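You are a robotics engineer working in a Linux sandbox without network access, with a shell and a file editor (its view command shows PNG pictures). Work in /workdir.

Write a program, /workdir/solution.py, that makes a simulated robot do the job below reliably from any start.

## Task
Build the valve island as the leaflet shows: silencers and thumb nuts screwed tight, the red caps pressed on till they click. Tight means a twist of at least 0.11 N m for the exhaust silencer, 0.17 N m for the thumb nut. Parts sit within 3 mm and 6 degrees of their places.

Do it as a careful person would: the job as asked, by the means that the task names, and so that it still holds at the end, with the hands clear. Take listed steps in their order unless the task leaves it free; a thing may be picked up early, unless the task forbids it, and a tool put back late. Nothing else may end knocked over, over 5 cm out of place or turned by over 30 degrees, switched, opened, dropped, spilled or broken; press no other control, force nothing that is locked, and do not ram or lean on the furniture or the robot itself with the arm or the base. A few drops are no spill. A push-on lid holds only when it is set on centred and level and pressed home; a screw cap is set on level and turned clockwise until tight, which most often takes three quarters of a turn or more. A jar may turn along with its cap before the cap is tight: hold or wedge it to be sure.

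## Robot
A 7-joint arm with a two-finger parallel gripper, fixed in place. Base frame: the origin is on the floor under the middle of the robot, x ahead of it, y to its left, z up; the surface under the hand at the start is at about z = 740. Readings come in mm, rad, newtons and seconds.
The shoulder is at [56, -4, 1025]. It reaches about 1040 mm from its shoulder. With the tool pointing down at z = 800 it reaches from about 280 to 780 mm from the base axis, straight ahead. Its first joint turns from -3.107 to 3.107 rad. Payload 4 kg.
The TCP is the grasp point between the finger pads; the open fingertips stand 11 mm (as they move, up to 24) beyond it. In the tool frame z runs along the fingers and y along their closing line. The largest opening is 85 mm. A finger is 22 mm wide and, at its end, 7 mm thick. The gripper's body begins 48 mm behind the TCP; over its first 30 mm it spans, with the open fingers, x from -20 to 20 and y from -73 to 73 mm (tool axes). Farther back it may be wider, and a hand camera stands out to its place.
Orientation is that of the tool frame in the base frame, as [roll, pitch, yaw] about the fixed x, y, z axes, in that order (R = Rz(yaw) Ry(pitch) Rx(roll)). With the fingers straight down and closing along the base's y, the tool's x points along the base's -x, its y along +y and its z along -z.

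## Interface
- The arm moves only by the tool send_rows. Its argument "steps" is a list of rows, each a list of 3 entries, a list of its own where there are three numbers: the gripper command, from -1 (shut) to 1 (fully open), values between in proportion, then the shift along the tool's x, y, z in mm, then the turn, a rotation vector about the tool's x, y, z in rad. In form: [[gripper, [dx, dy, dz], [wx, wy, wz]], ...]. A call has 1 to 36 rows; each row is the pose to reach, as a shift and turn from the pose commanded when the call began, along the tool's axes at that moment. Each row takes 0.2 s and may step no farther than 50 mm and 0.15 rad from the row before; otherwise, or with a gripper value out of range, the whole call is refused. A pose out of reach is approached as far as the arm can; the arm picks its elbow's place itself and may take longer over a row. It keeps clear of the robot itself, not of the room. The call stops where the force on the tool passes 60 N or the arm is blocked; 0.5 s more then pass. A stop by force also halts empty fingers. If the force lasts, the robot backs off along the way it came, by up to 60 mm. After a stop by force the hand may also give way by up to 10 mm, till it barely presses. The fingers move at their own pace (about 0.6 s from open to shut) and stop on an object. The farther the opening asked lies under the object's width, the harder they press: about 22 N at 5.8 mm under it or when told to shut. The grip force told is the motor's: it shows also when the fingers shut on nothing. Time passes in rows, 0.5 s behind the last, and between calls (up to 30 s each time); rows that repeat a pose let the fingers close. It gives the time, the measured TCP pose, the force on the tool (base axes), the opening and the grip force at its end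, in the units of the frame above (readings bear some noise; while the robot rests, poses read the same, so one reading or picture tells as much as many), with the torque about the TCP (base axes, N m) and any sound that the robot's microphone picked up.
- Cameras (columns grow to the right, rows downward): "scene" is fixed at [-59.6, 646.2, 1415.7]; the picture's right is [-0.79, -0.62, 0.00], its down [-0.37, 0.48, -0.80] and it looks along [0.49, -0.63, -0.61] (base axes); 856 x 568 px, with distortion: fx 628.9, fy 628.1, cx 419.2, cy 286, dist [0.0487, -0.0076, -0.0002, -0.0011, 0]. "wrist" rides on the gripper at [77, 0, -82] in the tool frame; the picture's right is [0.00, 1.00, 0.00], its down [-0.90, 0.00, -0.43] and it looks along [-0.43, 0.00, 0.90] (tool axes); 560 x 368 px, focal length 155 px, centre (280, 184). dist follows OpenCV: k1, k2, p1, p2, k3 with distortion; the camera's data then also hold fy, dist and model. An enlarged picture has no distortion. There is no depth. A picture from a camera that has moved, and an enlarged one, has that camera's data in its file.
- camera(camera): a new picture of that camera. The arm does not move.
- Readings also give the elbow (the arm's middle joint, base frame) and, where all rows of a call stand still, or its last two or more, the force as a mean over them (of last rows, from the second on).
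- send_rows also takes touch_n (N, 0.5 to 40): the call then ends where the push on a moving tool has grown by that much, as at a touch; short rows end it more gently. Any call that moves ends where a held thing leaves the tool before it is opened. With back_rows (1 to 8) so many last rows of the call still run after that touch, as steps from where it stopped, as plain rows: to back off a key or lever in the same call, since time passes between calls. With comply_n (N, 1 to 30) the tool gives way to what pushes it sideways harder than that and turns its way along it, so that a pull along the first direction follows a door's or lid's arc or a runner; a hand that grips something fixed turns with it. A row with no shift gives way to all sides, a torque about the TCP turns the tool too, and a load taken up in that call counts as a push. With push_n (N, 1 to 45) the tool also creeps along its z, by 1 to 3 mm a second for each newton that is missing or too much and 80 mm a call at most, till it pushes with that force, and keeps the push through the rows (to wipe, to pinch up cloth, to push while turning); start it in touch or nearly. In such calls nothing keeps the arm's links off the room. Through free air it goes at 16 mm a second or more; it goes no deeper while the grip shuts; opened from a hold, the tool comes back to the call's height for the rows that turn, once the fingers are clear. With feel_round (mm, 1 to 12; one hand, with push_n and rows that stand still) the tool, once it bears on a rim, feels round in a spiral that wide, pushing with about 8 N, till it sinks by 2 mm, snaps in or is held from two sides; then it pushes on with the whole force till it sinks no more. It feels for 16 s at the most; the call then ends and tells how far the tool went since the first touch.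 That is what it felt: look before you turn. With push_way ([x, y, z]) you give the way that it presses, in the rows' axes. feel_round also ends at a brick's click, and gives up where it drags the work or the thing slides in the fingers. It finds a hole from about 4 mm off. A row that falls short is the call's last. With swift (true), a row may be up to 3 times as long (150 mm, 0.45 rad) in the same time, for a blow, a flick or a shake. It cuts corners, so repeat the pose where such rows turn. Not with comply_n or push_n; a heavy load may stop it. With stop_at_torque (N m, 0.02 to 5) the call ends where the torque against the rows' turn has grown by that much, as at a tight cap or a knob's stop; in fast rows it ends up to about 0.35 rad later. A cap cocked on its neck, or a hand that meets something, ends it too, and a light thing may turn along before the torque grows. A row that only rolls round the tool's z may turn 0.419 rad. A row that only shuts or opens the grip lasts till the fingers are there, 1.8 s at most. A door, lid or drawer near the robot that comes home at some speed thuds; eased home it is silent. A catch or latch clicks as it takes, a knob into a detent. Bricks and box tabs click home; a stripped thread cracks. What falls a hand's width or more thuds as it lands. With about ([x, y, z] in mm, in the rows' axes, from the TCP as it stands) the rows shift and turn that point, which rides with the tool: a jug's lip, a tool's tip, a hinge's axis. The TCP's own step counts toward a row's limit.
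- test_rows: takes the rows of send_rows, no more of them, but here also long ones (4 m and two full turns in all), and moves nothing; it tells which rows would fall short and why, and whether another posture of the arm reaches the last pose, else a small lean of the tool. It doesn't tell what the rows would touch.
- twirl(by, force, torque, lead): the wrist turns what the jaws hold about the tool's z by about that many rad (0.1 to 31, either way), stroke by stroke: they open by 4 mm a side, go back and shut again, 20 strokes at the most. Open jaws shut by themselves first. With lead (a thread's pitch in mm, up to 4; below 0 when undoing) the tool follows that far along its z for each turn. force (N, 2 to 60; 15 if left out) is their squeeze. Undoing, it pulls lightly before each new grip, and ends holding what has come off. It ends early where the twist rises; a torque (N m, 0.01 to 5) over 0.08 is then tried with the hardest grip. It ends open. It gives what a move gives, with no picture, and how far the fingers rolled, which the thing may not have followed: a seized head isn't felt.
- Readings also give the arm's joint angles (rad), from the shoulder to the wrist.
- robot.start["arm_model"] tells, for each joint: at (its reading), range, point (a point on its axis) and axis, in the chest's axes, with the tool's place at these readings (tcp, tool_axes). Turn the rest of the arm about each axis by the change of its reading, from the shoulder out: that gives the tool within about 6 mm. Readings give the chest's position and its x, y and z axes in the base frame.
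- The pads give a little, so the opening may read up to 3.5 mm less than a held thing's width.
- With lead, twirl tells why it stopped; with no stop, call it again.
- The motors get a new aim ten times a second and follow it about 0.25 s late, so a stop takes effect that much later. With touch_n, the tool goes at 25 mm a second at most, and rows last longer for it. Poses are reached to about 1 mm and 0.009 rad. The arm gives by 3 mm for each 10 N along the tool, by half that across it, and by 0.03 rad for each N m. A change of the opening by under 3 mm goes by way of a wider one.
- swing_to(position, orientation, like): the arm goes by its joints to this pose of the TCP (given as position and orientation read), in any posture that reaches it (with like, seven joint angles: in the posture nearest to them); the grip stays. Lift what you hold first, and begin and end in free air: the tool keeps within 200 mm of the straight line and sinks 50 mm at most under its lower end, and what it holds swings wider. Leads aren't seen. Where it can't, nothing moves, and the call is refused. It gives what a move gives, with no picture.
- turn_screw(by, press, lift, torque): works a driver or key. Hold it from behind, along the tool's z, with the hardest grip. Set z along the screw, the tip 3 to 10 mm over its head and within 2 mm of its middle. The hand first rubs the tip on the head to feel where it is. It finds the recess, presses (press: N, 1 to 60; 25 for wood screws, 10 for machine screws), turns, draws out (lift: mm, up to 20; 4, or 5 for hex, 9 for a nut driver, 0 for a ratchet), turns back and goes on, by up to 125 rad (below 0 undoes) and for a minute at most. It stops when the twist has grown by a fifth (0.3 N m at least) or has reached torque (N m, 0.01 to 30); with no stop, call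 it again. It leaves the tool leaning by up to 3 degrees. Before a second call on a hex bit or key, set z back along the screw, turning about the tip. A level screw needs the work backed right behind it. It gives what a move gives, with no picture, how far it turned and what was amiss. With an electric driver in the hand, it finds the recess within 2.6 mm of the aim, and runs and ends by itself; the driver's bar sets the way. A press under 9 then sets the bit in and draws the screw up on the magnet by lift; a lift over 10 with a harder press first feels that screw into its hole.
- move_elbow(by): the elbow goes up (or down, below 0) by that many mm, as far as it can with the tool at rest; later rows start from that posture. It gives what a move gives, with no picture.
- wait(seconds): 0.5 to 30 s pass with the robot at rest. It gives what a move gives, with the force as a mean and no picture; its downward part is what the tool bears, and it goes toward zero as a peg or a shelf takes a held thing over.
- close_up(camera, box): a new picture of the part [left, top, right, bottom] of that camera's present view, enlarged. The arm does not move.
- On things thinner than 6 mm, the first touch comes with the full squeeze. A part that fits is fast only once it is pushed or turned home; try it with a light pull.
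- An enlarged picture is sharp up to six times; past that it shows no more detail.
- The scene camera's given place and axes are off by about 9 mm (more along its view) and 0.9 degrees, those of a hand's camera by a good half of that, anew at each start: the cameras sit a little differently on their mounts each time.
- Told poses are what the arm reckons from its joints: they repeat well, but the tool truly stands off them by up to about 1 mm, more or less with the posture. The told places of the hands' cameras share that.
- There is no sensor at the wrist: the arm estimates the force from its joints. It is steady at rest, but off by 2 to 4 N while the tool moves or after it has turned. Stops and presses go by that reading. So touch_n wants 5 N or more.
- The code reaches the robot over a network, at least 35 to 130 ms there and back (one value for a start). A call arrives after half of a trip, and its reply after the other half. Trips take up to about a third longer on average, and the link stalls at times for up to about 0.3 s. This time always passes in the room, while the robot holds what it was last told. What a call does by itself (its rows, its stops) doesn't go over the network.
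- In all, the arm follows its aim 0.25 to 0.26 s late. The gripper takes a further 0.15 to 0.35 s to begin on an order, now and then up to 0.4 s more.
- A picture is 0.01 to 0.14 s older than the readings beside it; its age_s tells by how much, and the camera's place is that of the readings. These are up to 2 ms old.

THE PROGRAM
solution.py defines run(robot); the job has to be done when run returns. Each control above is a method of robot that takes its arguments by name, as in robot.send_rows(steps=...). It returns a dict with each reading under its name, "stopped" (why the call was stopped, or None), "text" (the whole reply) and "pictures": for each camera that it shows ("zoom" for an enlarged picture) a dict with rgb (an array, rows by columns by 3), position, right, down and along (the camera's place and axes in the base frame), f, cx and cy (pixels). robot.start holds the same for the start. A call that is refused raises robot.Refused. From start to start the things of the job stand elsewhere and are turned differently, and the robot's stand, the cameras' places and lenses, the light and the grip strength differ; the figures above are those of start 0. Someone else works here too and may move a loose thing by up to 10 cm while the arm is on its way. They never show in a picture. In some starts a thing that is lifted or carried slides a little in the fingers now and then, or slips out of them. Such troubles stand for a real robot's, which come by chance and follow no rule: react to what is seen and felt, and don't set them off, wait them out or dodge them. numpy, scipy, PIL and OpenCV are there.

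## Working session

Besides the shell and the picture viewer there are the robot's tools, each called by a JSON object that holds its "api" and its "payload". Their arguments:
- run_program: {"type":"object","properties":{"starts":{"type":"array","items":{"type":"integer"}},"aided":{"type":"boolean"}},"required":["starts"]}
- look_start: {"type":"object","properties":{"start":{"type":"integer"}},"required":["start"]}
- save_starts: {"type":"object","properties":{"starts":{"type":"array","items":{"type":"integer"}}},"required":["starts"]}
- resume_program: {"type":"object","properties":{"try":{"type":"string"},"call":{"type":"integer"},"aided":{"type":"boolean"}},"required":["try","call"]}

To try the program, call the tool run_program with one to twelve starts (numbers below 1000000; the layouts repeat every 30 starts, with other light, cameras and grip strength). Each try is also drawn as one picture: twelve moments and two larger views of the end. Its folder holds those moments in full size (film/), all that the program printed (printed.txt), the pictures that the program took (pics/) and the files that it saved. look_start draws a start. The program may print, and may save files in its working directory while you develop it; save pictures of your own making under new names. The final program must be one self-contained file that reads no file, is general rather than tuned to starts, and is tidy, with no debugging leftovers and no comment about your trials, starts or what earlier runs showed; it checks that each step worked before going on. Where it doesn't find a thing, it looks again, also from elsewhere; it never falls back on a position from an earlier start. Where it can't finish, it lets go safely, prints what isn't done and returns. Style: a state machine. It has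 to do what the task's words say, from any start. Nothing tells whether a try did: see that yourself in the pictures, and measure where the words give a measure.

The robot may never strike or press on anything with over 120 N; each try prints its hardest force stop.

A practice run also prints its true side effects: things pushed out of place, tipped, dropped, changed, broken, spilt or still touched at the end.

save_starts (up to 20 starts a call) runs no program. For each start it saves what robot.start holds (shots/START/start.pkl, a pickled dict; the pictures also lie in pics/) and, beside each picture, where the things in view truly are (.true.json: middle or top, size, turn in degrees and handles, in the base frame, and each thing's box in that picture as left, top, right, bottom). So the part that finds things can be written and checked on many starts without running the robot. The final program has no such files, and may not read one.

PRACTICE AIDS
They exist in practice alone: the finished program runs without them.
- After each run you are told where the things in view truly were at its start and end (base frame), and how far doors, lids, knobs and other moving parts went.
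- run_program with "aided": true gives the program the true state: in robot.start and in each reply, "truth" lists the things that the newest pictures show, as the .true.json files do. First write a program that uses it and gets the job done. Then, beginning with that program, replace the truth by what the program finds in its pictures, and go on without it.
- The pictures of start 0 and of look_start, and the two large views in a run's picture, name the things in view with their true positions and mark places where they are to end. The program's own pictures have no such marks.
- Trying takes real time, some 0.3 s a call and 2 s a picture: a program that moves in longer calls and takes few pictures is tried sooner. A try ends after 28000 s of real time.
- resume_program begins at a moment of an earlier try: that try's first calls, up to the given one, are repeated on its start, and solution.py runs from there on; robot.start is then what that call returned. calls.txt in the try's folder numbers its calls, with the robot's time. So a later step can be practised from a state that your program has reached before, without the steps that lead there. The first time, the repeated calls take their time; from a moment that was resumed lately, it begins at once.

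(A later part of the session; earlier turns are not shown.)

```bash
cd /workdir; ls; wc -l src/*; cat src/g_plan*
```

```text
__pycache__
build.sh
exp_base.py
mont.py
pics
runs
shots
solution.py
src
start0
tmp
    98 src/a_base.py
   231 src/b_shapes.py
   277 src/c_view.py
   216 src/d_arm.py
   283 src/e_find.py
   171 src/f_bench.py
   307 src/g_plan.py
   636 src/h_job.py
  2219 total
# ---------------------------------------------------------------- grasps

# Where the pads take a part: the height on its axis and how far the fingertips go past it.
BOX_BITES = [(17, 7), (14, 3), (10, 0)]
BITES = {SILENCER: [(15, 2.5), (13, 0.5)], NUT: [(13, 4), (11.5, 0.5)], COIL: [(16, 4), (12, 0.5)],
         CAP: [(9, 3), (9, 1.3), (6.5, -0.5)], BAR: [(4, 2), (5, 0)],
         GREEN: BOX_BITES, ORANGE: BOX_BITES, BLOCK: BOX_BITES}
TILTS = np.radians([0] + [s * tilt for tilt in (7, 15, 25, 35, 45, 55, 62) for s in (1, -1)])
# The (aside, cant) of grasps by cost: plain ones, then those for a part in a corner or far away.
STYLES = {0.0: [(0, 0)],
          1.0: [(5, 0), (-5, 0), (0, 0.15), (0, -0.15)],
          2.0: [(8, 0), (-8, 0), (0, 0.3), (0, -0.3)]}
LEAST_GAP = 1.2
RELEASE = 8.0
SWING_HEIGHT = 200.0


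class Grasp:
    """A way to hold a part, and the pose to which it is then taken.

    The pads may come aside from its middle, or at a cant that their squeeze takes out."""

    def __init__(self, part, axis, approach, bite, aside=0.0, cant=0.0):
        height, depth = bite
        self.part, self.width = part, np.ptp(part.shape.corners @ axis)
        tips = pose(height * Z + depth * approach, np.c_[np.cross(axis, approach), axis, approach])
        back = shift(aside, 0, -fingertip(self.width))
        self.hold, self.take = tips @ back, tips @ turn(cant * X) @ back
        self.opening = self.goal = None
        self.seeming = np.eye(4)  # where the camera sees the held part, against where it is
        self.final = False

    @property
    def tool(self):
        return self.part.place @ self.take


def closing_axes(part):
    """The lines, in a part's frame, along which the pads can lie flat against it."""
    up = part.place[2, :3]
    if not part.kind.round:
        axes = [axis for axis in (Y, X, Z) if abs(axis @ up) < 0.5
                and np.ptp(part.shape.corners @ axis) < 60]
    elif abs(up[2]) > 0.95:
        axes = [rot(angle * Z) @ X for angle in np.arange(12) * np.pi / 12]
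    else:
        axes = [unit(np.cross(Z, up))] + [Z] * int(abs(up[2]) < 0.3)
    return [sign * axis for axis in axes for sign in (1, -1)]


class Planner:
    """Chooses grasps, set-down places and ways that keep the hand off everything."""

    def __init__(self, arm, bench):
        self.arm, self.bench = arm, bench
        self.tried = []  # tool poses of earlier picks, which are not readily taken again

    def crowding(self, tool, gaps, part=None):
        """A cost for the hand being near things at these openings; infinite if it touches."""
        cost = 0.0
        for gap in gaps:
            hand = hand_shape(round(gap))
            room = self.bench.clearances(hand, tool, but=part)
            if min(room.min(), hand.heights(tool)[0] - self.bench.level) < LEAST_GAP:
                return np.inf
            cost = max(cost, np.sum(ramp(room, 7, 0) ** 2))
        return cost

    def pick_cost(self, grasp):
        """A cost for taking a part so; it also sets how wide the fingers come."""
        tool, part = grasp.tool, grasp.part
        if not self.arm.enters(tool):
            return np.inf
        costs = {}
        for spare, extra in ((13, 0.0), (7, 0.25)):
            opening = grasp.width + spare
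            if gap_between(hand_shape(round(opening)), tool, part.shape, part.place) > LEAST_GAP:
                costs[opening] = extra + self.crowding(tool, (opening, grasp.width), part)
                if costs[opening] < 0.25:
                    break
        grasp.opening = min(costs, key=costs.get, default=None)
        cost = costs.get(grasp.opening, np.inf) + 0.5 * sum(
            norm((tool - other)[:3, 3]) < 3 and norm(rotvec(inverse(tool) @ other)) < 0.1
            for other in self.tried)
        for back in (25, 50):
            if cost < np.inf:
                cost += 0.2 * self.crowding(tool @ shift(z=-back), (grasp.opening,), part)
        return cost

    def turning(self, tool):
        """A small cost for turning the hand from where it is, and far round."""
        return (0.08 * abs(self.arm.spin(tool) - self.arm.spin(self.arm.aim))
                + 0.06 * abs(self.arm.spin(tool)))

    def seat_for(self, grasp, seat):
        """The cheapest (cost, pose) of a held part on its seat; round ones may be turned."""
        kind = grasp.part.kind
        turns = [turn(k * np.pi / 12 * Z) for k in range(24)] if kind.round else [
            twin for twin in kind.twins if twin[2, 2] > 0]
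        options = []
        for goal in (seat @ change for change in turns):
            tool = goal @ grasp.hold
            if self.arm.reaches(tool):
                options.append((0.1 * abs(self.arm.spin(tool)), goal))
        best = (np.inf, None)
        for cost, goal in sorted(options, key=lambda option: option[0]):
            if cost < best[0]:
                cost += self.crowding(goal @ grasp.hold, (grasp.width + RELEASE,), grasp.part)
                best = min(best, (cost, goal), key=lambda option: option[0])
        return best

    def direct(self, part, seat):
        """A grasp from straight above that can take a standing part to its seat, or None."""
        if not part.upright:
            return None
        grasps = [(0.3 * k, Grasp(part, axis, -Z, bite))
                  for k, bite in enumerate(BITES[part.kind][:1 + (part.kind is CAP)])
                  for axis in closing_axes(part) if part.kind.round or abs(axis[1]) > 0.9]
        best = (np.inf, None)
        for cost, grasp in sorted(((cost + self.turning(grasp.tool), grasp)
                                   for cost, grasp in grasps), key=lambda option: option[0]):
            if cost < best[0]:
                cost += self.pick_cost(grasp)
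            if cost < best[0]:
                _, grasp.goal = self.seat_for(grasp, seat)
                grasp.final = True
                best = best if grasp.goal is None else (cost, grasp)
        return best[1]

    def free_spots(self, part):
        """Points of open bench within easy reach, the handiest first."""
        spots = [self.bench.at(x, y) for x in range(-200, 440, 30)
                 for y in (-160, -125, -90, 90, 125, 160)]
        spots = [spot for spot in spots if 300 < norm(self.arm.outward(spot)) < 680]
        room = np.min([thing.shape.distance(apply(inverse(thing.place), np.add(spots, 5 * Z)))
                       for thing in self.bench.things(but=part)], axis=0)
        ways = norm(np.subtract(spots, part.middle)) + norm(np.subtract(spots, self.bench.at(0, 0)))
        return [spots[k] for k in np.argsort(ways - 8 * np.minimum(room, 70)) if room[k] > 40]

    def ways_to_lie(self, grasp):
        """The (cost, orientation) in which a held part can be set down, best upright."""
        part, axis = grasp.part, grasp.hold[:3, 1]
        ups = [(rest @ twin)[2, :3] for rest in part.kind.rests for twin in part.kind.twins]
        if part.kind.round:
            level = unit(np.cross(Z, axis) if abs(axis[2]) < 0.5 else part.place[2, :3] * (1, 1, 0))
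            ups = [up[2] * Z + sign * norm(up[:2]) * level for up in ups for sign in (1, -1)]
        ups = [up for up in ups if abs(up @ axis) < 0.1]
        if part.kind is BAR and abs(axis[2]) > 0.9:  # held on edge: let go at a lean, it falls flat
            ups = [rot(lean * X) @ np.round(part.place[2, :3]) for lean in (-0.62, 0.62)]
        for up in ups:
            standing = Thing(part.kind, turn(bend(up, Z))).place[2, 2]
            place = pose(rotation=part.place[:3, :3] @ rot(bend(up, part.place[2, :3])))
            tilt = np.arccos(np.clip(-(place @ grasp.hold)[2, 2], -1, 1))
            if tilt < 1.15:
                yield tilt ** 2 + (0 if standing > 0.95 else 6 - 3 * standing), place

    def set_down_for(self, grasp, orientation, spots):
        """The cheapest (cost, pose) on the bench for a held part in an orientation."""
        shape = grasp.part.shape
        base = pose(-apply(orientation, shape.middle) * (1, 1, 0)
                    - shape.heights(orientation)[0] * Z) @ orientation
        lowest, _ = hand_shape(round(grasp.width)).heights(base @ grasp.hold)
        fall = max(LEAST_GAP + 0.5 - lowest, 0)
        if fall > (0.5 if grasp.part.kind in (SILENCER, NUT) else 5) or not len(spots):
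            return np.inf, None
        holds = [grasp.hold]
        if abs(base[2, 2]) < 0.9:  # the hand must then lean over the top end, to stand it up
            top = heading(base[:, 2])
            tool = pointing_down(apply(base, shape.middle), top, 0.8 * rot(top * Z) @ Y)
            holds.append(inverse(base) @ tool @ shift(z=-15))
        turned = np.array([shift(z=fall) @ turn(k * np.pi / 8 * Z) @ base for k in range(16)])
        goals = (np.array([pose(spot) for spot in spots])[:, None] @ turned).reshape(-1, 4, 4)
        costs = 0.1 * (np.arange(len(goals)) // 16) + np.max(
            [np.where(self.arm.enters(tools), abs(self.arm.spin(tools)), np.inf)
             + 3 * awkward(self.arm.posture(tools))
             for tools in (goals @ hold for hold in holds)], axis=0)
        for k in np.argsort(costs)[:80]:
            if costs[k] < np.inf and all(self.free(grasp, goals[k], 15, hold) for hold in holds):
                return 0.1 * fall, goals[k]
        return np.inf, None

    def free(self, grasp, goal, room, hold):
        """Whether a part has room at a goal, with the hand at a hold on it."""
        hand = hand_shape(round(grasp.width + 14))
        return (self.bench.clearances(grasp.part.shape, goal, but=grasp.part).min() > room
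                and self.bench.clearances(hand, goal @ hold, but=grasp.part).min() > room / 2)

    def lay_down(self, grasp, spots):
        """The cheapest (cost, pose) on the bench for a part as it is held."""
        for cost, lie in sorted(self.ways_to_lie(grasp), key=lambda option: option[0]):
            extra, goal = self.set_down_for(grasp, lie, spots)
            if goal is not None:
                return cost + extra, goal
        return np.inf, None

    def grasps(self, part, styles):
        """The (cost, grasp) of all the grasps of a part that are within reach."""
        down = -part.place[2, :3]
        for axis, tilt, (k, bite), style in product(closing_axes(part), TILTS,
                                                    enumerate(BITES[part.kind]), styles):
            approach = rot(tilt * axis) @ unit(down - axis * (down @ axis))
            if abs(axis[2]) > 0.9:
                bite = (part.shape.middle[2], bite[1])
            grasp = Grasp(part, axis, approach, bite, *style)
            if self.arm.reaches(grasp.tool):
                yield (tilt ** 2 + 0.3 * abs(tilt) + 0.15 * k + self.turning(grasp.tool)
                       + awkward(self.arm.posture(grasp.tool))), grasp

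    def restage(self, part):
        """A grasp that sets a part down in the open, upright if it can be, or None."""
        spots, best, picks = self.free_spots(part), (np.inf, None), {}
        for least, styles in STYLES.items():
            if best[0] < least + 0.5:
                break
            options = [(least + cost + extra, grasp, lie)
                       for cost, grasp in self.grasps(part, styles)
                       for extra, lie in self.ways_to_lie(grasp)]
            for cost, grasp, lie in sorted(options, key=lambda option: option[0]):
                if cost < best[0]:
                    if grasp not in picks:
                        picks[grasp] = self.pick_cost(grasp)
                    cost += picks[grasp]
                if cost < best[0]:
                    extra, goal = self.set_down_for(grasp, lie, spots)
                    if cost + extra < best[0]:
                        best, grasp.goal = (cost + extra, grasp), goal
        return best[1]

    # ways

    def sight(self, eye, point, yaw):
        """A tool pose with the camera as near as it can be to eye, and point in its picture."""
        level = pointing_down((0, 0, 0), yaw)
        inward = -unit(self.arm.outward(point))
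        pulls = (0, 20, -20, 40, -40, -80, *range(60, 520, 20))
        for rise, pull in product((0, 40, 100, 200), pulls):
            place = eye + rise * Z + pull * inward
            tool = turn(bend(level[:3, :3] @ unit(Z - 0.2 * X), unit(point - place))) @ level
            tool[:3, 3] = place - tool[:3, :3] @ CAMERA_MOUNT[:3, 3]
            if self.arm.reaches(tool) and self.room(tool, FULL_GAP, None) > 20:
                return tool
        raise Trouble("no place to look from")

    def above(self, point, height, yaw=None):
        """A tool pose that looks down on a point."""
        yaw = heading(self.arm.outward(point)) if yaw is None else yaw
        return self.sight(point + height * (Z + 0.2 * rot(yaw * Z)[:, 0]), point, yaw)

    def bodies(self, tool, gap, held):
        yield hand_shape(round(gap)), tool
        if held:
            yield held.part.shape, tool @ inverse(held.hold)

    def room(self, tool, gap, held):
        return min(self.bench.clearances(*body).min() for body in self.bodies(tool, gap, held))

    def raised(self, tool, gap, held, height, backwards):
        """The tool lifted, straight up or along its own axis, till all is above a height."""
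        lowest = min(shape.heights(place)[0] for shape, place in self.bodies(tool, gap, held))
        way = -tool[:3, 2] if backwards else Z
        return pose(way / way[2] * max(self.bench.level + height - lowest, 0)) @ tool

    def drawn_in(self, tool, radius):
        """The tool drawn toward the robot till it is within a radius of the shoulder."""
        outward = self.arm.outward(tool[:3, 3])
        return pose(outward * min(radius / norm(outward) - 1, 0)) @ tool

    def swing_ends(self, tool, held):
        """A leaning pose brought into free air, and the pose there that points straight down."""
        arm, high = self.arm, self.raised(tool, FULL_GAP, held, SWING_HEIGHT, False)
        for radius in range(800, 400, -20):
            leaning = self.drawn_in(high, radius)
            point, spin = leaning[:3, 3], np.clip(arm.posture(leaning)[6], -2, 2)
            ends = leaning, pointing_down(point, heading(arm.outward(point)) + spin)
            if all(arm.reaches(end) and self.room(end, FULL_GAP, held) > 25 for end in ends):
                return ends
        raise Trouble("no room to swing the wrist")

    def way(self, target, held):
        """Poses that lead up, over all things or round in front of them, and down to a target."""
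        arm, gap = self.arm, held.width if held else max(self.arm.gap, self.arm.opening)

        def open_above(low, high):
            least = min(self.room(low, gap, held), 3) - 0.5
            return all(self.room(tool, gap, held) > least for tool in arm.line(low, high, 10))

        def across(start, end, radius, finer=1):
            stops = [start] + [self.drawn_in(tool, radius) for tool in (start, end)
                               if norm(arm.outward(tool[:3, 3])) > radius] + [end]
            return [tool for leg in zip(stops, stops[1:]) for tool in arm.sweep(*leg, finer)]

        for strict, radius, height, backwards in product(
                (True, False), (np.inf, 520), (80, 112, 150, 210, 290), (True, False)):
            up, over = (self.raised(tool, gap, held, height, backwards)
                        for tool in (arm.aim, target))
            ends = (arm.aim, up), (target, over)
            if strict and any(arm.reaches(low) and not arm.reaches(high) for low, high in ends):
                continue
            if all(open_above(*end) for end in ends) and all(
                    self.room(tool, gap, held) > 9 for tool in across(up, over, radius, finer=3)):
                rise = arm.line(arm.aim, up, 25) + [up] if up[2, 3] > arm.aim[2, 3] + 8 else []
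                sink = [over] + arm.line(over, target, 25) if over[2, 3] > target[2, 3] + 1 else []
                return (rise + across(up if rise else arm.aim, over if sink else target, radius)
                        + sink)
        raise Trouble("no free way")
```

```bash
cd /workdir; cat tmp/t6.py; cat tmp/lib.py; cat build.sh
```

```text
exec(open('tmp/lib.py').read())
import sys,collections
seed=int(sys.argv[1]); N=int(sys.argv[2]); rng=np.random.default_rng(seed); res=collections.Counter()
names=[f.split('/')[1] for f in sorted(glob.glob('runs/018_*/snaps.pkl')+glob.glob('runs/026_*/snaps.pkl'))]
def first(nm):
    S=pickle.load(open('runs/%s/snaps.pkl'%nm,'rb')); return next(S[k] for k in sorted(S) if S[k]['loose'])
SN={nm:first(nm) for nm in names}; R=Run(names[0])
KK=[GREEN,GREEN,SILENCER,NUT,COIL,COIL,CAP,NUT,CAP,BLOCK]
if N==0:
    P=collections.defaultdict(list)
    for nm,S in SN.items():
        J=restore(R,S); b=J.bench
        for t in b.loose:
            if t.kind in PARTS and t.mark>.7:
                d=[gap_between(t.shape,t.place,s.shape,s.place) for s in b.scenery if s.kind is not TRAY]
                P[t.kind.name].append((*loc(J,t.place)[:2,3],norm(t.middle[:2]),min(d),t.upright))
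    for k,v in P.items(): v=np.array(v); print(k,len(v),v.min(0).round(),v.max(0).round())
def mock(J,log):
    arm=J.arm
    def follow(poses,**o):
        bad=[k for k,p in enumerate(poses) if not arm.reaches(p)]
        aw=awkward(arm.posture(np.array(poses)))
        if bad:
            far=max(norm(arm.wrist(poses[k]))-(arm.upper+arm.fore) for k in bad); near=min(norm(arm.wrist(poses[k])) for k in bad)
            if far>0 or near<235: log.append('!unreach%d/%d(%.0f,%.0f)'%(len(bad),len(poses),far,near)+('END' if bad[-1]==len(poses)-1 else ''))
        if aw.any() and not aw[0] and not aw[-1]: log.append('!thru')
        arm.aim=arm.tool=poses[-1]; arm.joints=arm.posture(arm.aim); return True
    def swing(t,like): log.append('swing'); arm.aim=arm.tool=t; arm.joints=arm.posture(t)
    arm.follow=follow; arm.swing_to=swing; arm.raise_elbow=lambda:None
for it in range(N):
    nm=names[rng.integers(len(names))]; J=restore(R,SN[nm]); b=J.bench; kind=KK[rng.integers(len(KK))]
    b.loose=[t for t in b.loose if t.mark>.7 or t.kind is REST]; arm=J.arm
    rest=kind.rests[0] if rng.random()<.75 else kind.rests[rng.integers(len(kind.rests))]
    leaf=b.parts(LEAFLET) or [t for t in b.scenery if t.kind is LEAFLET]
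    hard=rng.random()<.7
    for _ in range(9999):
        p=b.at(rng.uniform(-560,500),rng.uniform(-190,300)); r=norm(p[:2])
        P=shift(p[0],p[1],b.floor(p))@turn(rng.uniform(0,6.3)*Z)@rest
        l=apply(inverse(leaf[0].place),p)
        big=min(gap_between(kind.shape,P,s.shape,s.place) for s in b.scenery if s.kind is not TRAY)
        if abs(l[0])<230 and l[1]>-20: continue
        if any(s.kind is BIN and apply(inverse(b.frame),p)[1]>loc(J,s.place)[1,3]+30 and abs(apply(inverse(b.frame),p)[0]-loc(J,s.place)[0,3])<130 for s in b.scenery): continue
        if hard and 380<r<720: continue
        if big>=30 and b.clearances(kind.shape,shift(z=1)@P).min()>(0.5 if b.floor(p)>b.level else 15) and 290<r<(950 if rest is kind.rests[0] else 800) and b.clearances(kind.shape,shift(z=9)@P).min()>8: break
    part=Thing(kind,P); b.loose.append(part); J.seat=next(s for s in J.seats if s.kind is kind); log=[]; t0=time.time(); ok=False
    mock(J,log); J.part=part
    try:
      for step in range(5):
        part=J.part; J.held=None
        log.append('%s up%.1f r%.0f'%(loc(J,part.place)[:2,3].round(0),part.place[2,2],norm(part.middle[:2])))
        J.move(J.plan.above(part.middle,210)); J.decide(); g=J.grasp
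        if J.part is not part: log.append('other:'+J.part.kind.name)
        log.append('t%.0f'%np.degrees(np.arccos(min(1,-g.tool[2,2])))+('' if np.allclose(g.hold,g.take) else 'C'))
        arm.opening=arm.gap=g.opening; J.move(g.tool@shift(z=-STANDOFF)); J.slide(g.tool); b.loose.remove(J.part); J.held=g; arm.gap=g.width
        if g.final:
            J.move(shift(z=J.seat.mount.rim+HOVER)@g.goal@g.hold); ok=True; break
        J.move(shift(z=HOVER)@g.goal@g.hold); J.slide(g.goal@g.hold); J.held=None; arm.opening=arm.gap=g.width+14; J.slide(arm.aim@shift(z=-STANDOFF))
        fall=J.part.shape.heights(g.goal)[0]-b.level; new=Thing(J.part.kind,shift(z=-fall)@g.goal); b.loose.append(new); J.part=new if J.part is part else part
    except Trouble as e: log.append('TROUBLE '+str(e))
    res[step if ok else 'FAIL']+=1; res['swing']+='swing' in log; res['odd']+=any(l[0]=='!' for l in log)
    if not ok or step>2 or any(l[0]=='!' for l in log): print(it,nm,kind.name,'OK' if ok else 'FAIL','%.0fs'%(time.time()-t0),' '.join(log),flush=True)
print(sorted(res.items(),key=str))
import glob
exec(''.join(open(f).read() for f in sorted(glob.glob('src/[a-z]_*.py'))))
exec(open('tmp/data.py').read())
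import time
def draw(view,things,up=1,gamma=.75,im=None,col=(0,255,255),shown=True):
    if im is None: im=cv2.resize((255*np.clip(view.rgb/255,0,1)**gamma).astype(np.uint8),None,fx=up,fy=up,interpolation=cv2.INTER_CUBIC)
    for sh,pl in things:
        t=Trace(sh,pl,view); ok=view.shows(t.points) if shown else np.ones(len(t.points),bool)
        d=t.steps@pl[:3,:3].T*.3
        for a,b in zip(view.project((t.points-d)[ok]),view.project((t.points+d)[ok])):
            if abs(a).max()<3000 and abs(b).max()<3000: cv2.line(im,tuple((((a+.5)*up-.5)*16).astype(int).tolist()),tuple((((b+.5)*up-.5)*16).astype(int).tolist()),col,1,cv2.LINE_AA,4)
    return im
class Run:
    def __init__(s,name):
        s.dir='runs/'+name; s.log=pickle.load(open(s.dir+'/log.pkl','rb')); s.calls=[c for c in s.log if isinstance(c[2],dict)]
        s.C,s.tint=np.eye(4),np.ones(3)
    def picture(s,n):
        rep=s.calls[n][2]; k='zoom' if 'zoom' in rep['pictures'] else 'wrist'; p=dict(rep['pictures'][k])
        p['rgb']=cv2.imread(sorted(glob.glob(s.dir+'/pics/*.png'),key=lambda f:int(f.split('/')[-1].split('_')[0]))[2+s.pics().index(n)])[...,::-1].copy(); return p
    def view(s,n): return View(s.picture(n),s.C,s.tint,next(c[2]['finger_gap'] for c in s.calls[n::-1] if 'finger_gap' in c[2]))
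    def pics(s): return [n for n,c in enumerate(s.calls) if c[0] in('camera','close_up')]
def calibrated(name):
    R=Run(name); P=R.pics()
    m,M=spot_manifold(R.view(P[0]),np.array([400,0,771.]),800,np.radians(np.arange(0,180,4)),2.5)
    if M[:2,1]@M[:2,3]<0: M=M@turn(np.pi*Z)
    V=[R.view(n) for n in P[1:6]]
    R.C,R.M,_=calibrate([t for t in (trace_rings(v,M) for v in V) if t]); R.tint=colour_cast(V[0]); return R
KINDS={k.name+str(k.colour):k for k in [*PARTS,MANIFOLD,TRAY,BIN,LEAFLET,HOLDER,REST,*STRAYS.values()]}
class Stop(BaseException): pass
class Fake:
    Refused=KeyError
    def __init__(s,R,stop): s.R,s.n,s.stop=R,0,stop; s.start=dict(R.calls[0][2]); s.start['pictures']={'wrist':dict(s.start['pictures']['wrist'],rgb=np.zeros((368,560,3)))}
    def __getattr__(s,name):
        def call(**k):
            s.n+=1
            if s.n>s.stop: raise Stop
            c=s.R.calls[s.n]; assert c[0]==name,(s.n,c[0],name); rep=dict(c[2])
            if name in('camera','close_up'): rep['pictures']={'zoom' if name=='close_up' else 'wrist':s.R.picture(s.n)}
            return rep
        return call
def snap(J):
    t=lambda x:(x.kind.name+str(x.kind.colour),x.place,x.mark); b=J.bench
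    return dict(frame=b.frame,manifold=b.manifold.place,scenery=[t(x) for x in b.scenery],fitted=[t(x) for x in b.fitted],loose=[t(x) for x in b.loose],
      arm={k:v for k,v in vars(J.arm).items() if k not in('robot','reply')},part=J.part and t(J.part),seat=J.seat and J.seats.index(J.seat),
      grasp=J.grasp and {k:v for k,v in vars(J.grasp).items() if k!='part'},held=bool(J.held))
def restore(R,S):
    J=Job(Fake(R,0)); vars(J.arm).update(S['arm']); J.bench=b=Bench(S['frame']); b.manifold.place=S['manifold']; T=lambda x:Thing(KINDS[x[0]],x[1],x[2])
    b.scenery,b.fitted,b.loose=([T(x) for x in S[k]] for k in('scenery','fitted','loose')); J.plan=Planner(J.arm,b)
    if S['part']: p=T(S['part']); J.part=next((x for x in b.loose if norm(x.middle-p.middle)<.1),p)
    if S['seat'] is not None: J.seat=J.seats[S['seat']]
    if S['grasp']: J.grasp=Grasp(J.part,Y,-Z,(1,1)); vars(J.grasp).update(S['grasp']); J.held=J.grasp if S['held'] else None
    R.C,R.tint=J.arm.correction,J.arm.tint
    return J
def replay(name,n):
    R=Run(name); J=Job(Fake(R,n))
    try: J.run()
    except Stop: pass
    except Exception as e: print('EXC',e)
    pickle.dump(snap(J),open(f'tmp/snap_{name}_{n}.pkl','wb'))
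def at(name,n):
    R=Run(name); f=f'tmp/snap_{name}_{n}.pkl'
    if glob.glob(f): return R,restore(R,pickle.load(open(f,'rb')))
    S=pickle.load(open(R.dir+'/snaps.pkl','rb')); return R,restore(R,S[max(k for k in S if k<=n)])
def loc(J,P): return inverse(J.bench.frame)@P
#!/bin/bash
cd /workdir; cat src/[a-z]_*.py > solution.py
[ -n "$1" ] && cat tmp/dev.py >> solution.py
[ "$1" = inject ] && cat tmp/inject.py >> solution.py
[ "$1" = inject2 ] && cat tmp/inject2.py >> solution.py
python3 -m py_compile solution.py && wc -l solution.py
```

```bash
cd /workdir; cat src/a_base.py src/b_shapes.py
```

```text
"""Builds the valve island that the leaflet shows.

The hand camera is calibrated on the manifold, the bench is surveyed, and a state machine
takes each part through: find, pick, (set down nearer or upright), fit, check.
Lengths are in mm and angles in rad; poses are 4 x 4 matrices in the base frame.
"""
import re
from contextlib import suppress
from copy import copy
from functools import lru_cache
from itertools import product

import cv2
import numpy as np
from numpy.lib.stride_tricks import sliding_window_view
from scipy.optimize import least_squares
from scipy.spatial import ConvexHull
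from scipy.spatial.transform import Rotation


class Trouble(Exception):
    """A step did not go as planned; the state machine decides what follows."""


# ---------------------------------------------------------------- geometry

X, Y, Z = np.eye(3)


def pose(position=(0, 0, 0), rotation=None):
    matrix = np.eye(4)
    matrix[:3, 3] = position
    if rotation is not None:
        matrix[:3, :3] = rotation
    return matrix


def rot(vector):
    return Rotation.from_rotvec(vector).as_matrix()


def rotvec(matrix):
    return Rotation.from_matrix(matrix[:3, :3]).as_rotvec()


def turn(vector):
    return pose(rotation=rot(vector))


def shift(x=0.0, y=0.0, z=0.0):
    return pose((x, y, z))


def inverse(matrix):
    return pose(-matrix[:3, :3].T @ matrix[:3, 3], matrix[:3, :3].T)


def apply(matrix, points):
    return np.asarray(points, float) @ matrix[:3, :3].T + matrix[:3, 3]


def norm(vector):
    return np.linalg.norm(vector, axis=-1)


def unit(vector):
    return vector / np.maximum(norm(vector)[..., None], 1e-12)


def wrap(angle):
    return (angle + np.pi) % (2 * np.pi) - np.pi


def heading(vector):
    return np.arctan2(vector[1], vector[0])


def ramp(value, low, high):
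    """0 at low, 1 at high, in proportion between them."""
    return np.clip((value - low) / (high - low), 0, 1)


DOWN = turn(np.pi * X)


def pointing_down(position, yaw, lean=(0, 0, 0)):
    """A tool pose with the fingers down, then leant by a level rotation vector."""
    return pose(position) @ turn(lean) @ turn(yaw * Z) @ DOWN


def bend(first, second):
    """The shortest rotation vector that takes one unit vector to another."""
    axis = np.cross(first, second)
    if norm(axis) < 1e-6:
        return np.pi * (first @ second < 0) * unit(np.cross(first, (0.0, 1.0, 0.0)))
    return unit(axis) * np.arctan2(norm(axis), first @ second)


# ---------------------------------------------------------------- shapes


class Solid:
    """A convex piece of a shape. A plain piece does not have the shape's colour."""

    def __init__(self, corners, plain=False):
        self.corners, self.plain = np.array(corners, float), plain
        self.hull = ConvexHull(self.corners)
        self.planes = np.unique(self.hull.equations.round(5), axis=0)

    def edges(self):
        """Each edge with the normals of the faces on its two sides."""
        for face, neighbours in enumerate(self.hull.neighbors):
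            for k, other in enumerate(neighbours):
                sides = self.hull.equations[[face, other], :3]
                if other > face and sides[0] @ sides[1] < 0.9999:
                    yield *self.corners[np.delete(self.hull.simplices[face], k)], sides


def box(xs, ys, zs, plain=False):
    return Solid(list(product(xs, ys, zs)), plain)


def lathe(*profile, at=(0, 0), plain=False, sides=24):
    """A round piece from its (radius, height) profile."""
    angles = np.arange(sides) * 2 * np.pi / sides
    circle = np.c_[np.cos(angles), np.sin(angles)] * np.pi / sides / np.sin(np.pi / sides)
    return Solid([(*(at + r * c), z) for r, z in profile for c in circle], plain)


def spot(radius, z, at=(0, 0), plain=True):
    """A round mark or the mouth of a hole on a level face."""
    return lathe((radius, z - 0.08), (radius, z + 0.08), at=at, plain=plain, sides=16)


class Shape:
    """A rigid body made of convex solids, with points along their edges."""

    def __init__(self, *solids, spacing=2.0):
        self.solids = solids
        self.planes = np.vstack([solid.planes for solid in solids])
        self.firsts = np.cumsum([0] + [len(solid.planes) for solid in solids[:-1]])
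        self.plain = np.array([solid.plain for solid in solids])
        self.corners = np.vstack([solid.corners for solid in solids])
        self.middle = (self.corners.min(0) + self.corners.max(0)) / 2
        self.half = self.corners.max(0) - self.middle
        self.radius = norm(self.corners - self.middle).max()
        points, steps, sides, shares = [], [], [], []
        for start, end, normals in (edge for solid in solids for edge in solid.edges()):
            count = int(np.ceil(norm(end - start) / spacing))
            points += [start + (end - start) * (k + 0.5) / count for k in range(count)]
            steps += [(end - start) / count] * count
            sides += [normals] * count
            shares += [min(45 / norm(end - start), 1)] * count  # long edges must not outvote short
        self.points, self.steps = np.array(points), np.array(steps)
        self.sides, self.shares = np.array(sides), np.array(shares)
        self.sharp = np.sum(self.sides[:, 0] * self.sides[:, 1], axis=1) < 0.85

    def heights(self, place):
        """The lowest and the highest z of the shape at a pose."""
        z = self.corners @ place[2, :3] + place[2, 3]
        return z.min(), z.max()

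    def distance(self, points):
        """How far points lie outside the shape at least; below 0 inside."""
        heights = points @ self.planes[:, :3].T + self.planes[:, 3]
        return np.maximum.reduceat(heights, self.firsts, axis=1).min(axis=1)

    def cast(self, eye, points, grow=-0.02):
        """The first solid on each ray from the eye, and its range (1 at the point itself)."""
        rate = (points - eye) @ self.planes[:, :3].T + 1e-9
        reach = (grow - self.planes[:, :3] @ eye - self.planes[:, 3]) / rate
        enter = np.maximum.reduceat(np.where(rate < 0, reach, 0), self.firsts, axis=1)
        leave = np.minimum.reduceat(np.where(rate > 0, reach, np.inf), self.firsts, axis=1)
        enter[enter >= leave] = np.inf
        return enter.argmin(axis=1), enter.min(axis=1)

    def outline(self, eye):
        """The edge points in sight of an eye, and which of them lie on a silhouette."""
        facing = np.einsum("nsk,nk->ns", self.sides, eye - self.points) > 0
        rim = facing[:, 0] != facing[:, 1]
        index = np.flatnonzero(rim | (facing[:, 0] & self.sharp))
        index = index[self.cast(eye, self.points[index])[1] >= 1]
        return index, rim[index]

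    def rests(self):
        """The poses in which the shape lies still on a level surface."""
        volumes = [solid.hull.volume for solid in self.solids]
        weight = np.average([s.corners.mean(0) for s in self.solids], axis=0, weights=volumes)
        hull = Shape(Solid(self.corners), spacing=1e3)
        for *normal, offset in hull.planes:
            normal = unit(np.array(normal))
            foot = weight - normal * (normal @ weight + offset - 0.01)
            if hull.distance(foot[None])[0] < 0.011:
                rest = turn(bend(normal, -Z))
                yield shift(*-apply(rest, self.middle)[:2], -offset) @ rest


class Kind:
    """A sort of thing: its shape (standing on its foot), its colour and how it can lie."""

    def __init__(self, name, colour, shape, round_=False, twins=(), loose=True):
        self.name, self.colour, self.shape = name, colour, shape
        self.round, self.loose = round_, loose
        self.twins = [np.eye(4)] + [pose(shape.middle) @ turn(np.pi * axis) @ pose(-shape.middle)
                                    for axis in twins]
        self.rests = [np.eye(4)]
        for rest in shape.rests() if loose else ():
            if not any(self.lie_alike(rest @ twin, known)
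                       for twin in self.twins for known in self.rests):
                self.rests.append(rest)

    def lie_alike(self, first, second):
        return norm((first[2, :3] - second[2, :3])[2 * self.round:]) < 0.15

    def yaws(self, rest):
        """The turns about the vertical in which a rest looks different."""
        if self.round and abs(rest[2, 2]) > 0.99:
            return [0.0]
        half = any(norm((rest @ twin)[2, :3] - rest[2, :3]) < 0.1 for twin in self.twins[1:])
        count = int(max(self.shape.radius * 1.1, 16))
        return np.arange(0, np.pi if half else 2 * np.pi, np.pi / (count // 2))


class Thing:
    """A kind of thing at a pose, with the mark that it earned when it was seen there."""

    def __init__(self, kind, place, mark=1.0):
        self.kind, self.shape, self.mark = kind, kind.shape, mark
        self.place = max((place @ twin for twin in kind.twins), key=lambda p: round(p[2, 2], 3))

    @property
    def upright(self):
        return self.place[2, 2] > 0.95

    @property
    def middle(self):
        return apply(self.place, self.shape.middle)


STEM = np.array([0.0, 13.0, 62.0])
POCKETS = [-70.0, -35.0, 0.0, 35.0, 70.0]
PORTS = [(-140.0, 8.0), (140.0, 8.0)]
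STUDS = [(-101.0, -14.0), (101.0, -14.0)]
STUD_TOP = 44.0
MANIFOLD_HEIGHT = 31.0
POCKET_DEPTH = 6.0
TRAY_FLOOR = 4.0
BAR_REST = 16.0

BODY = box((-10, 10), (-26, 26), (0, 28))
VALVE = Shape(BODY, lathe((4.5, 28), (4.5, 60.8), (3.4, 62), at=STEM[:2], plain=True, sides=16))
GREEN = Kind("green valve", "green", VALVE)
ORANGE = Kind("orange valve", "orange", VALVE)
BLOCK = Kind("blanking block", "bright", Shape(BODY), twins=(X, Y, Z))
SILENCER = Kind("silencer", "bronze", round_=True, shape=Shape(
    lathe((3.8, 0), (4.5, 1), (4.5, 8.4), sides=16), lathe((11.1, 8.4), (11.1, 19.7)),
    lathe((8.9, 19.7), (7.1, 39.8), (5, 42))))
NUT = Kind("thumb nut", "dark", round_=True, shape=Shape(
    lathe((6.6, 0), (6.6, 8.4)), lathe((12.6, 8.4), (12.6, 17.8)), spot(3.8, 17.8, plain=False),
    spot(3.8, 0, plain=False)))
COIL = Kind("coil", "dark", round_=True, twins=(X,), shape=Shape(
    lathe((11.5, 0), (11.5, 8.6)), lathe((11.5, 8.6), (11.5, 15.9), plain=True),
    lathe((11.5, 15.9), (11.5, 24.6)), spot(5, 24.6, plain=False), spot(5, 0, plain=False)))
CAP = Kind("red cap", "red", round_=True, shape=Shape(
    lathe((8.5, 0), (8.5, 11.5), (7, 13)), spot(4.8, 0, plain=False)))
BAR = Kind("clamp bar", "blue", twins=(X, Y, Z), shape=Shape(
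    box((-112, 112), (-8, 8), (0, 8)),
    *[spot(3.6, z, (x, 0)) for x, _ in STUDS for z in (0, 8)], spacing=4))
PARTS = [SILENCER, GREEN, ORANGE, BLOCK, BAR, NUT, COIL, CAP]

RINGS = Shape(*[spot(4.4, 0, (x, y)) for x in POCKETS for y in (-14, 0, 14)], spacing=3)
MANIFOLD = Kind("manifold", None, loose=False, shape=Shape(
    box((-157, 157), (-32.5, 32.5), (-MANIFOLD_HEIGHT, 0)),
    box((-83.5, 83.5), (-29.7, 29.7), (0, POCKET_DEPTH)), box((-175, -157), (-10, 10), (-26, -5)),
    *[lathe((3, 0), (3, STUD_TOP), at=at, sides=8) for at in STUDS], spacing=6))
TRAY = Kind("tray", "slate", loose=False, twins=(Z,), shape=Shape(
    box((-120, 120), (-145, 145), (0, TRAY_FLOOR)),
    *[box((115 * s, 120 * s), (-145, 145), (0, 10)) for s in (-1, 1)],
    *[box((-120, 120), (140 * s, 145 * s), (0, 10)) for s in (-1, 1)], spacing=10))
TRAY_OUTLINE = Kind("tray", "slate", loose=False, twins=(Z,), shape=Shape(
    box((-120, 120), (-145, 145), (0, 9)), spacing=10))
BIN = Kind("bin", "yellow", loose=False, shape=Shape(Solid(
    [(x, y, z) for x, z in ((-70, 0), (70, 0), (-75, 123), (75, 123)) for y in (0, 232)]),
    spacing=10))
LEAFLET = Kind("leaflet", "bright", loose=False, shape=Shape(Solid(
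    [(x, y, z) for x in (-210, 210) for y, z in ((0, 0), (4, 0), (153, 264), (157, 264))]),
    spacing=10))
HOLDER = Kind("holder", "grey", loose=False, twins=(Z,), shape=Shape(
    box((-47, 47), (-17.5, 17.5), (0, 12)),
    *[spot(5, 12, (x, 0), plain=False) for x in (-30, 30)], spacing=4))
REST = Kind("bar rest", "dark", loose=False, twins=(Z,), shape=Shape(
    box((-72, 72), (-27, 27), (0, 4)),
    *[box((55 * s, 65 * s), (-27, 27), (4, BAR_REST)) for s in (-1, 1)], spacing=4))
STRAYS = {colour: Kind("unknown thing", colour, loose=False, shape=Shape(
    lathe((radius, 0), (radius, height), sides=8), spacing=8))
    for colour, radius, height in (("red", 10, 20), ("bronze", 14, 42), ("green", 24, 45),
                                   ("orange", 24, 45), ("blue", 30, 70))}


def fingertip(gap):
    """How far the fingertips stand beyond the TCP at an opening."""
    return np.sqrt(57.15 ** 2 - (gap / 2 - 5.3) ** 2) - 32.85


@lru_cache(maxsize=None)
def hand_shape(gap, whole=True):
    """The gripper in the tool frame; the whole of it has the camera and the wrist too."""
    tip, inner = fingertip(gap), gap / 2
    knee = np.array([np.interp(gap, (0, 30, 85), way) for way in ((63, 68, 71), (-63, -69, -87))])
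    solids = [Solid([(x, side * y, z) for x, side in product((-20, 20), (-1, 1))
                     for y, z in ((24, -48), (43, -72), (40, -100))])]
    if whole:
        solids += [lathe((39, -330), (39, -100), sides=10), box((-54, -31), (-16, 16), (-121, -82)),
                   box((64, 97), (-22, 22), (-114, -84)), box((32, 73), (-45, 45), (-164, -138))]
    for side in (-1, 1):
        def piece(half_width, *section):
            return Solid([(x, side * y, z) for x in (-half_width, half_width) for y, z in section])
        solids += [
            piece(11, (inner, tip), (inner + 7.5, tip), (inner, tip - 37.5),
                  (inner + 7.5, tip - 37.5)),
            piece(7, (inner + 7.5, tip - 6.5), (inner + 12, tip - 6.5), (inner + 14.5, tip - 37),
                  (inner + 7.5, tip - 37)),
            piece(19.5, (inner, tip - 38), (inner + 14, tip - 38), (inner + 16, tip - 48),
                  (22, -82), (6, -76)),
            piece(12.5, (inner + 10, tip - 37), (inner + 27, tip - 38), (inner + 33, tip - 47),
                  knee, knee - 7, (30, -90))]
    return Shape(*solids, spacing=7)
```

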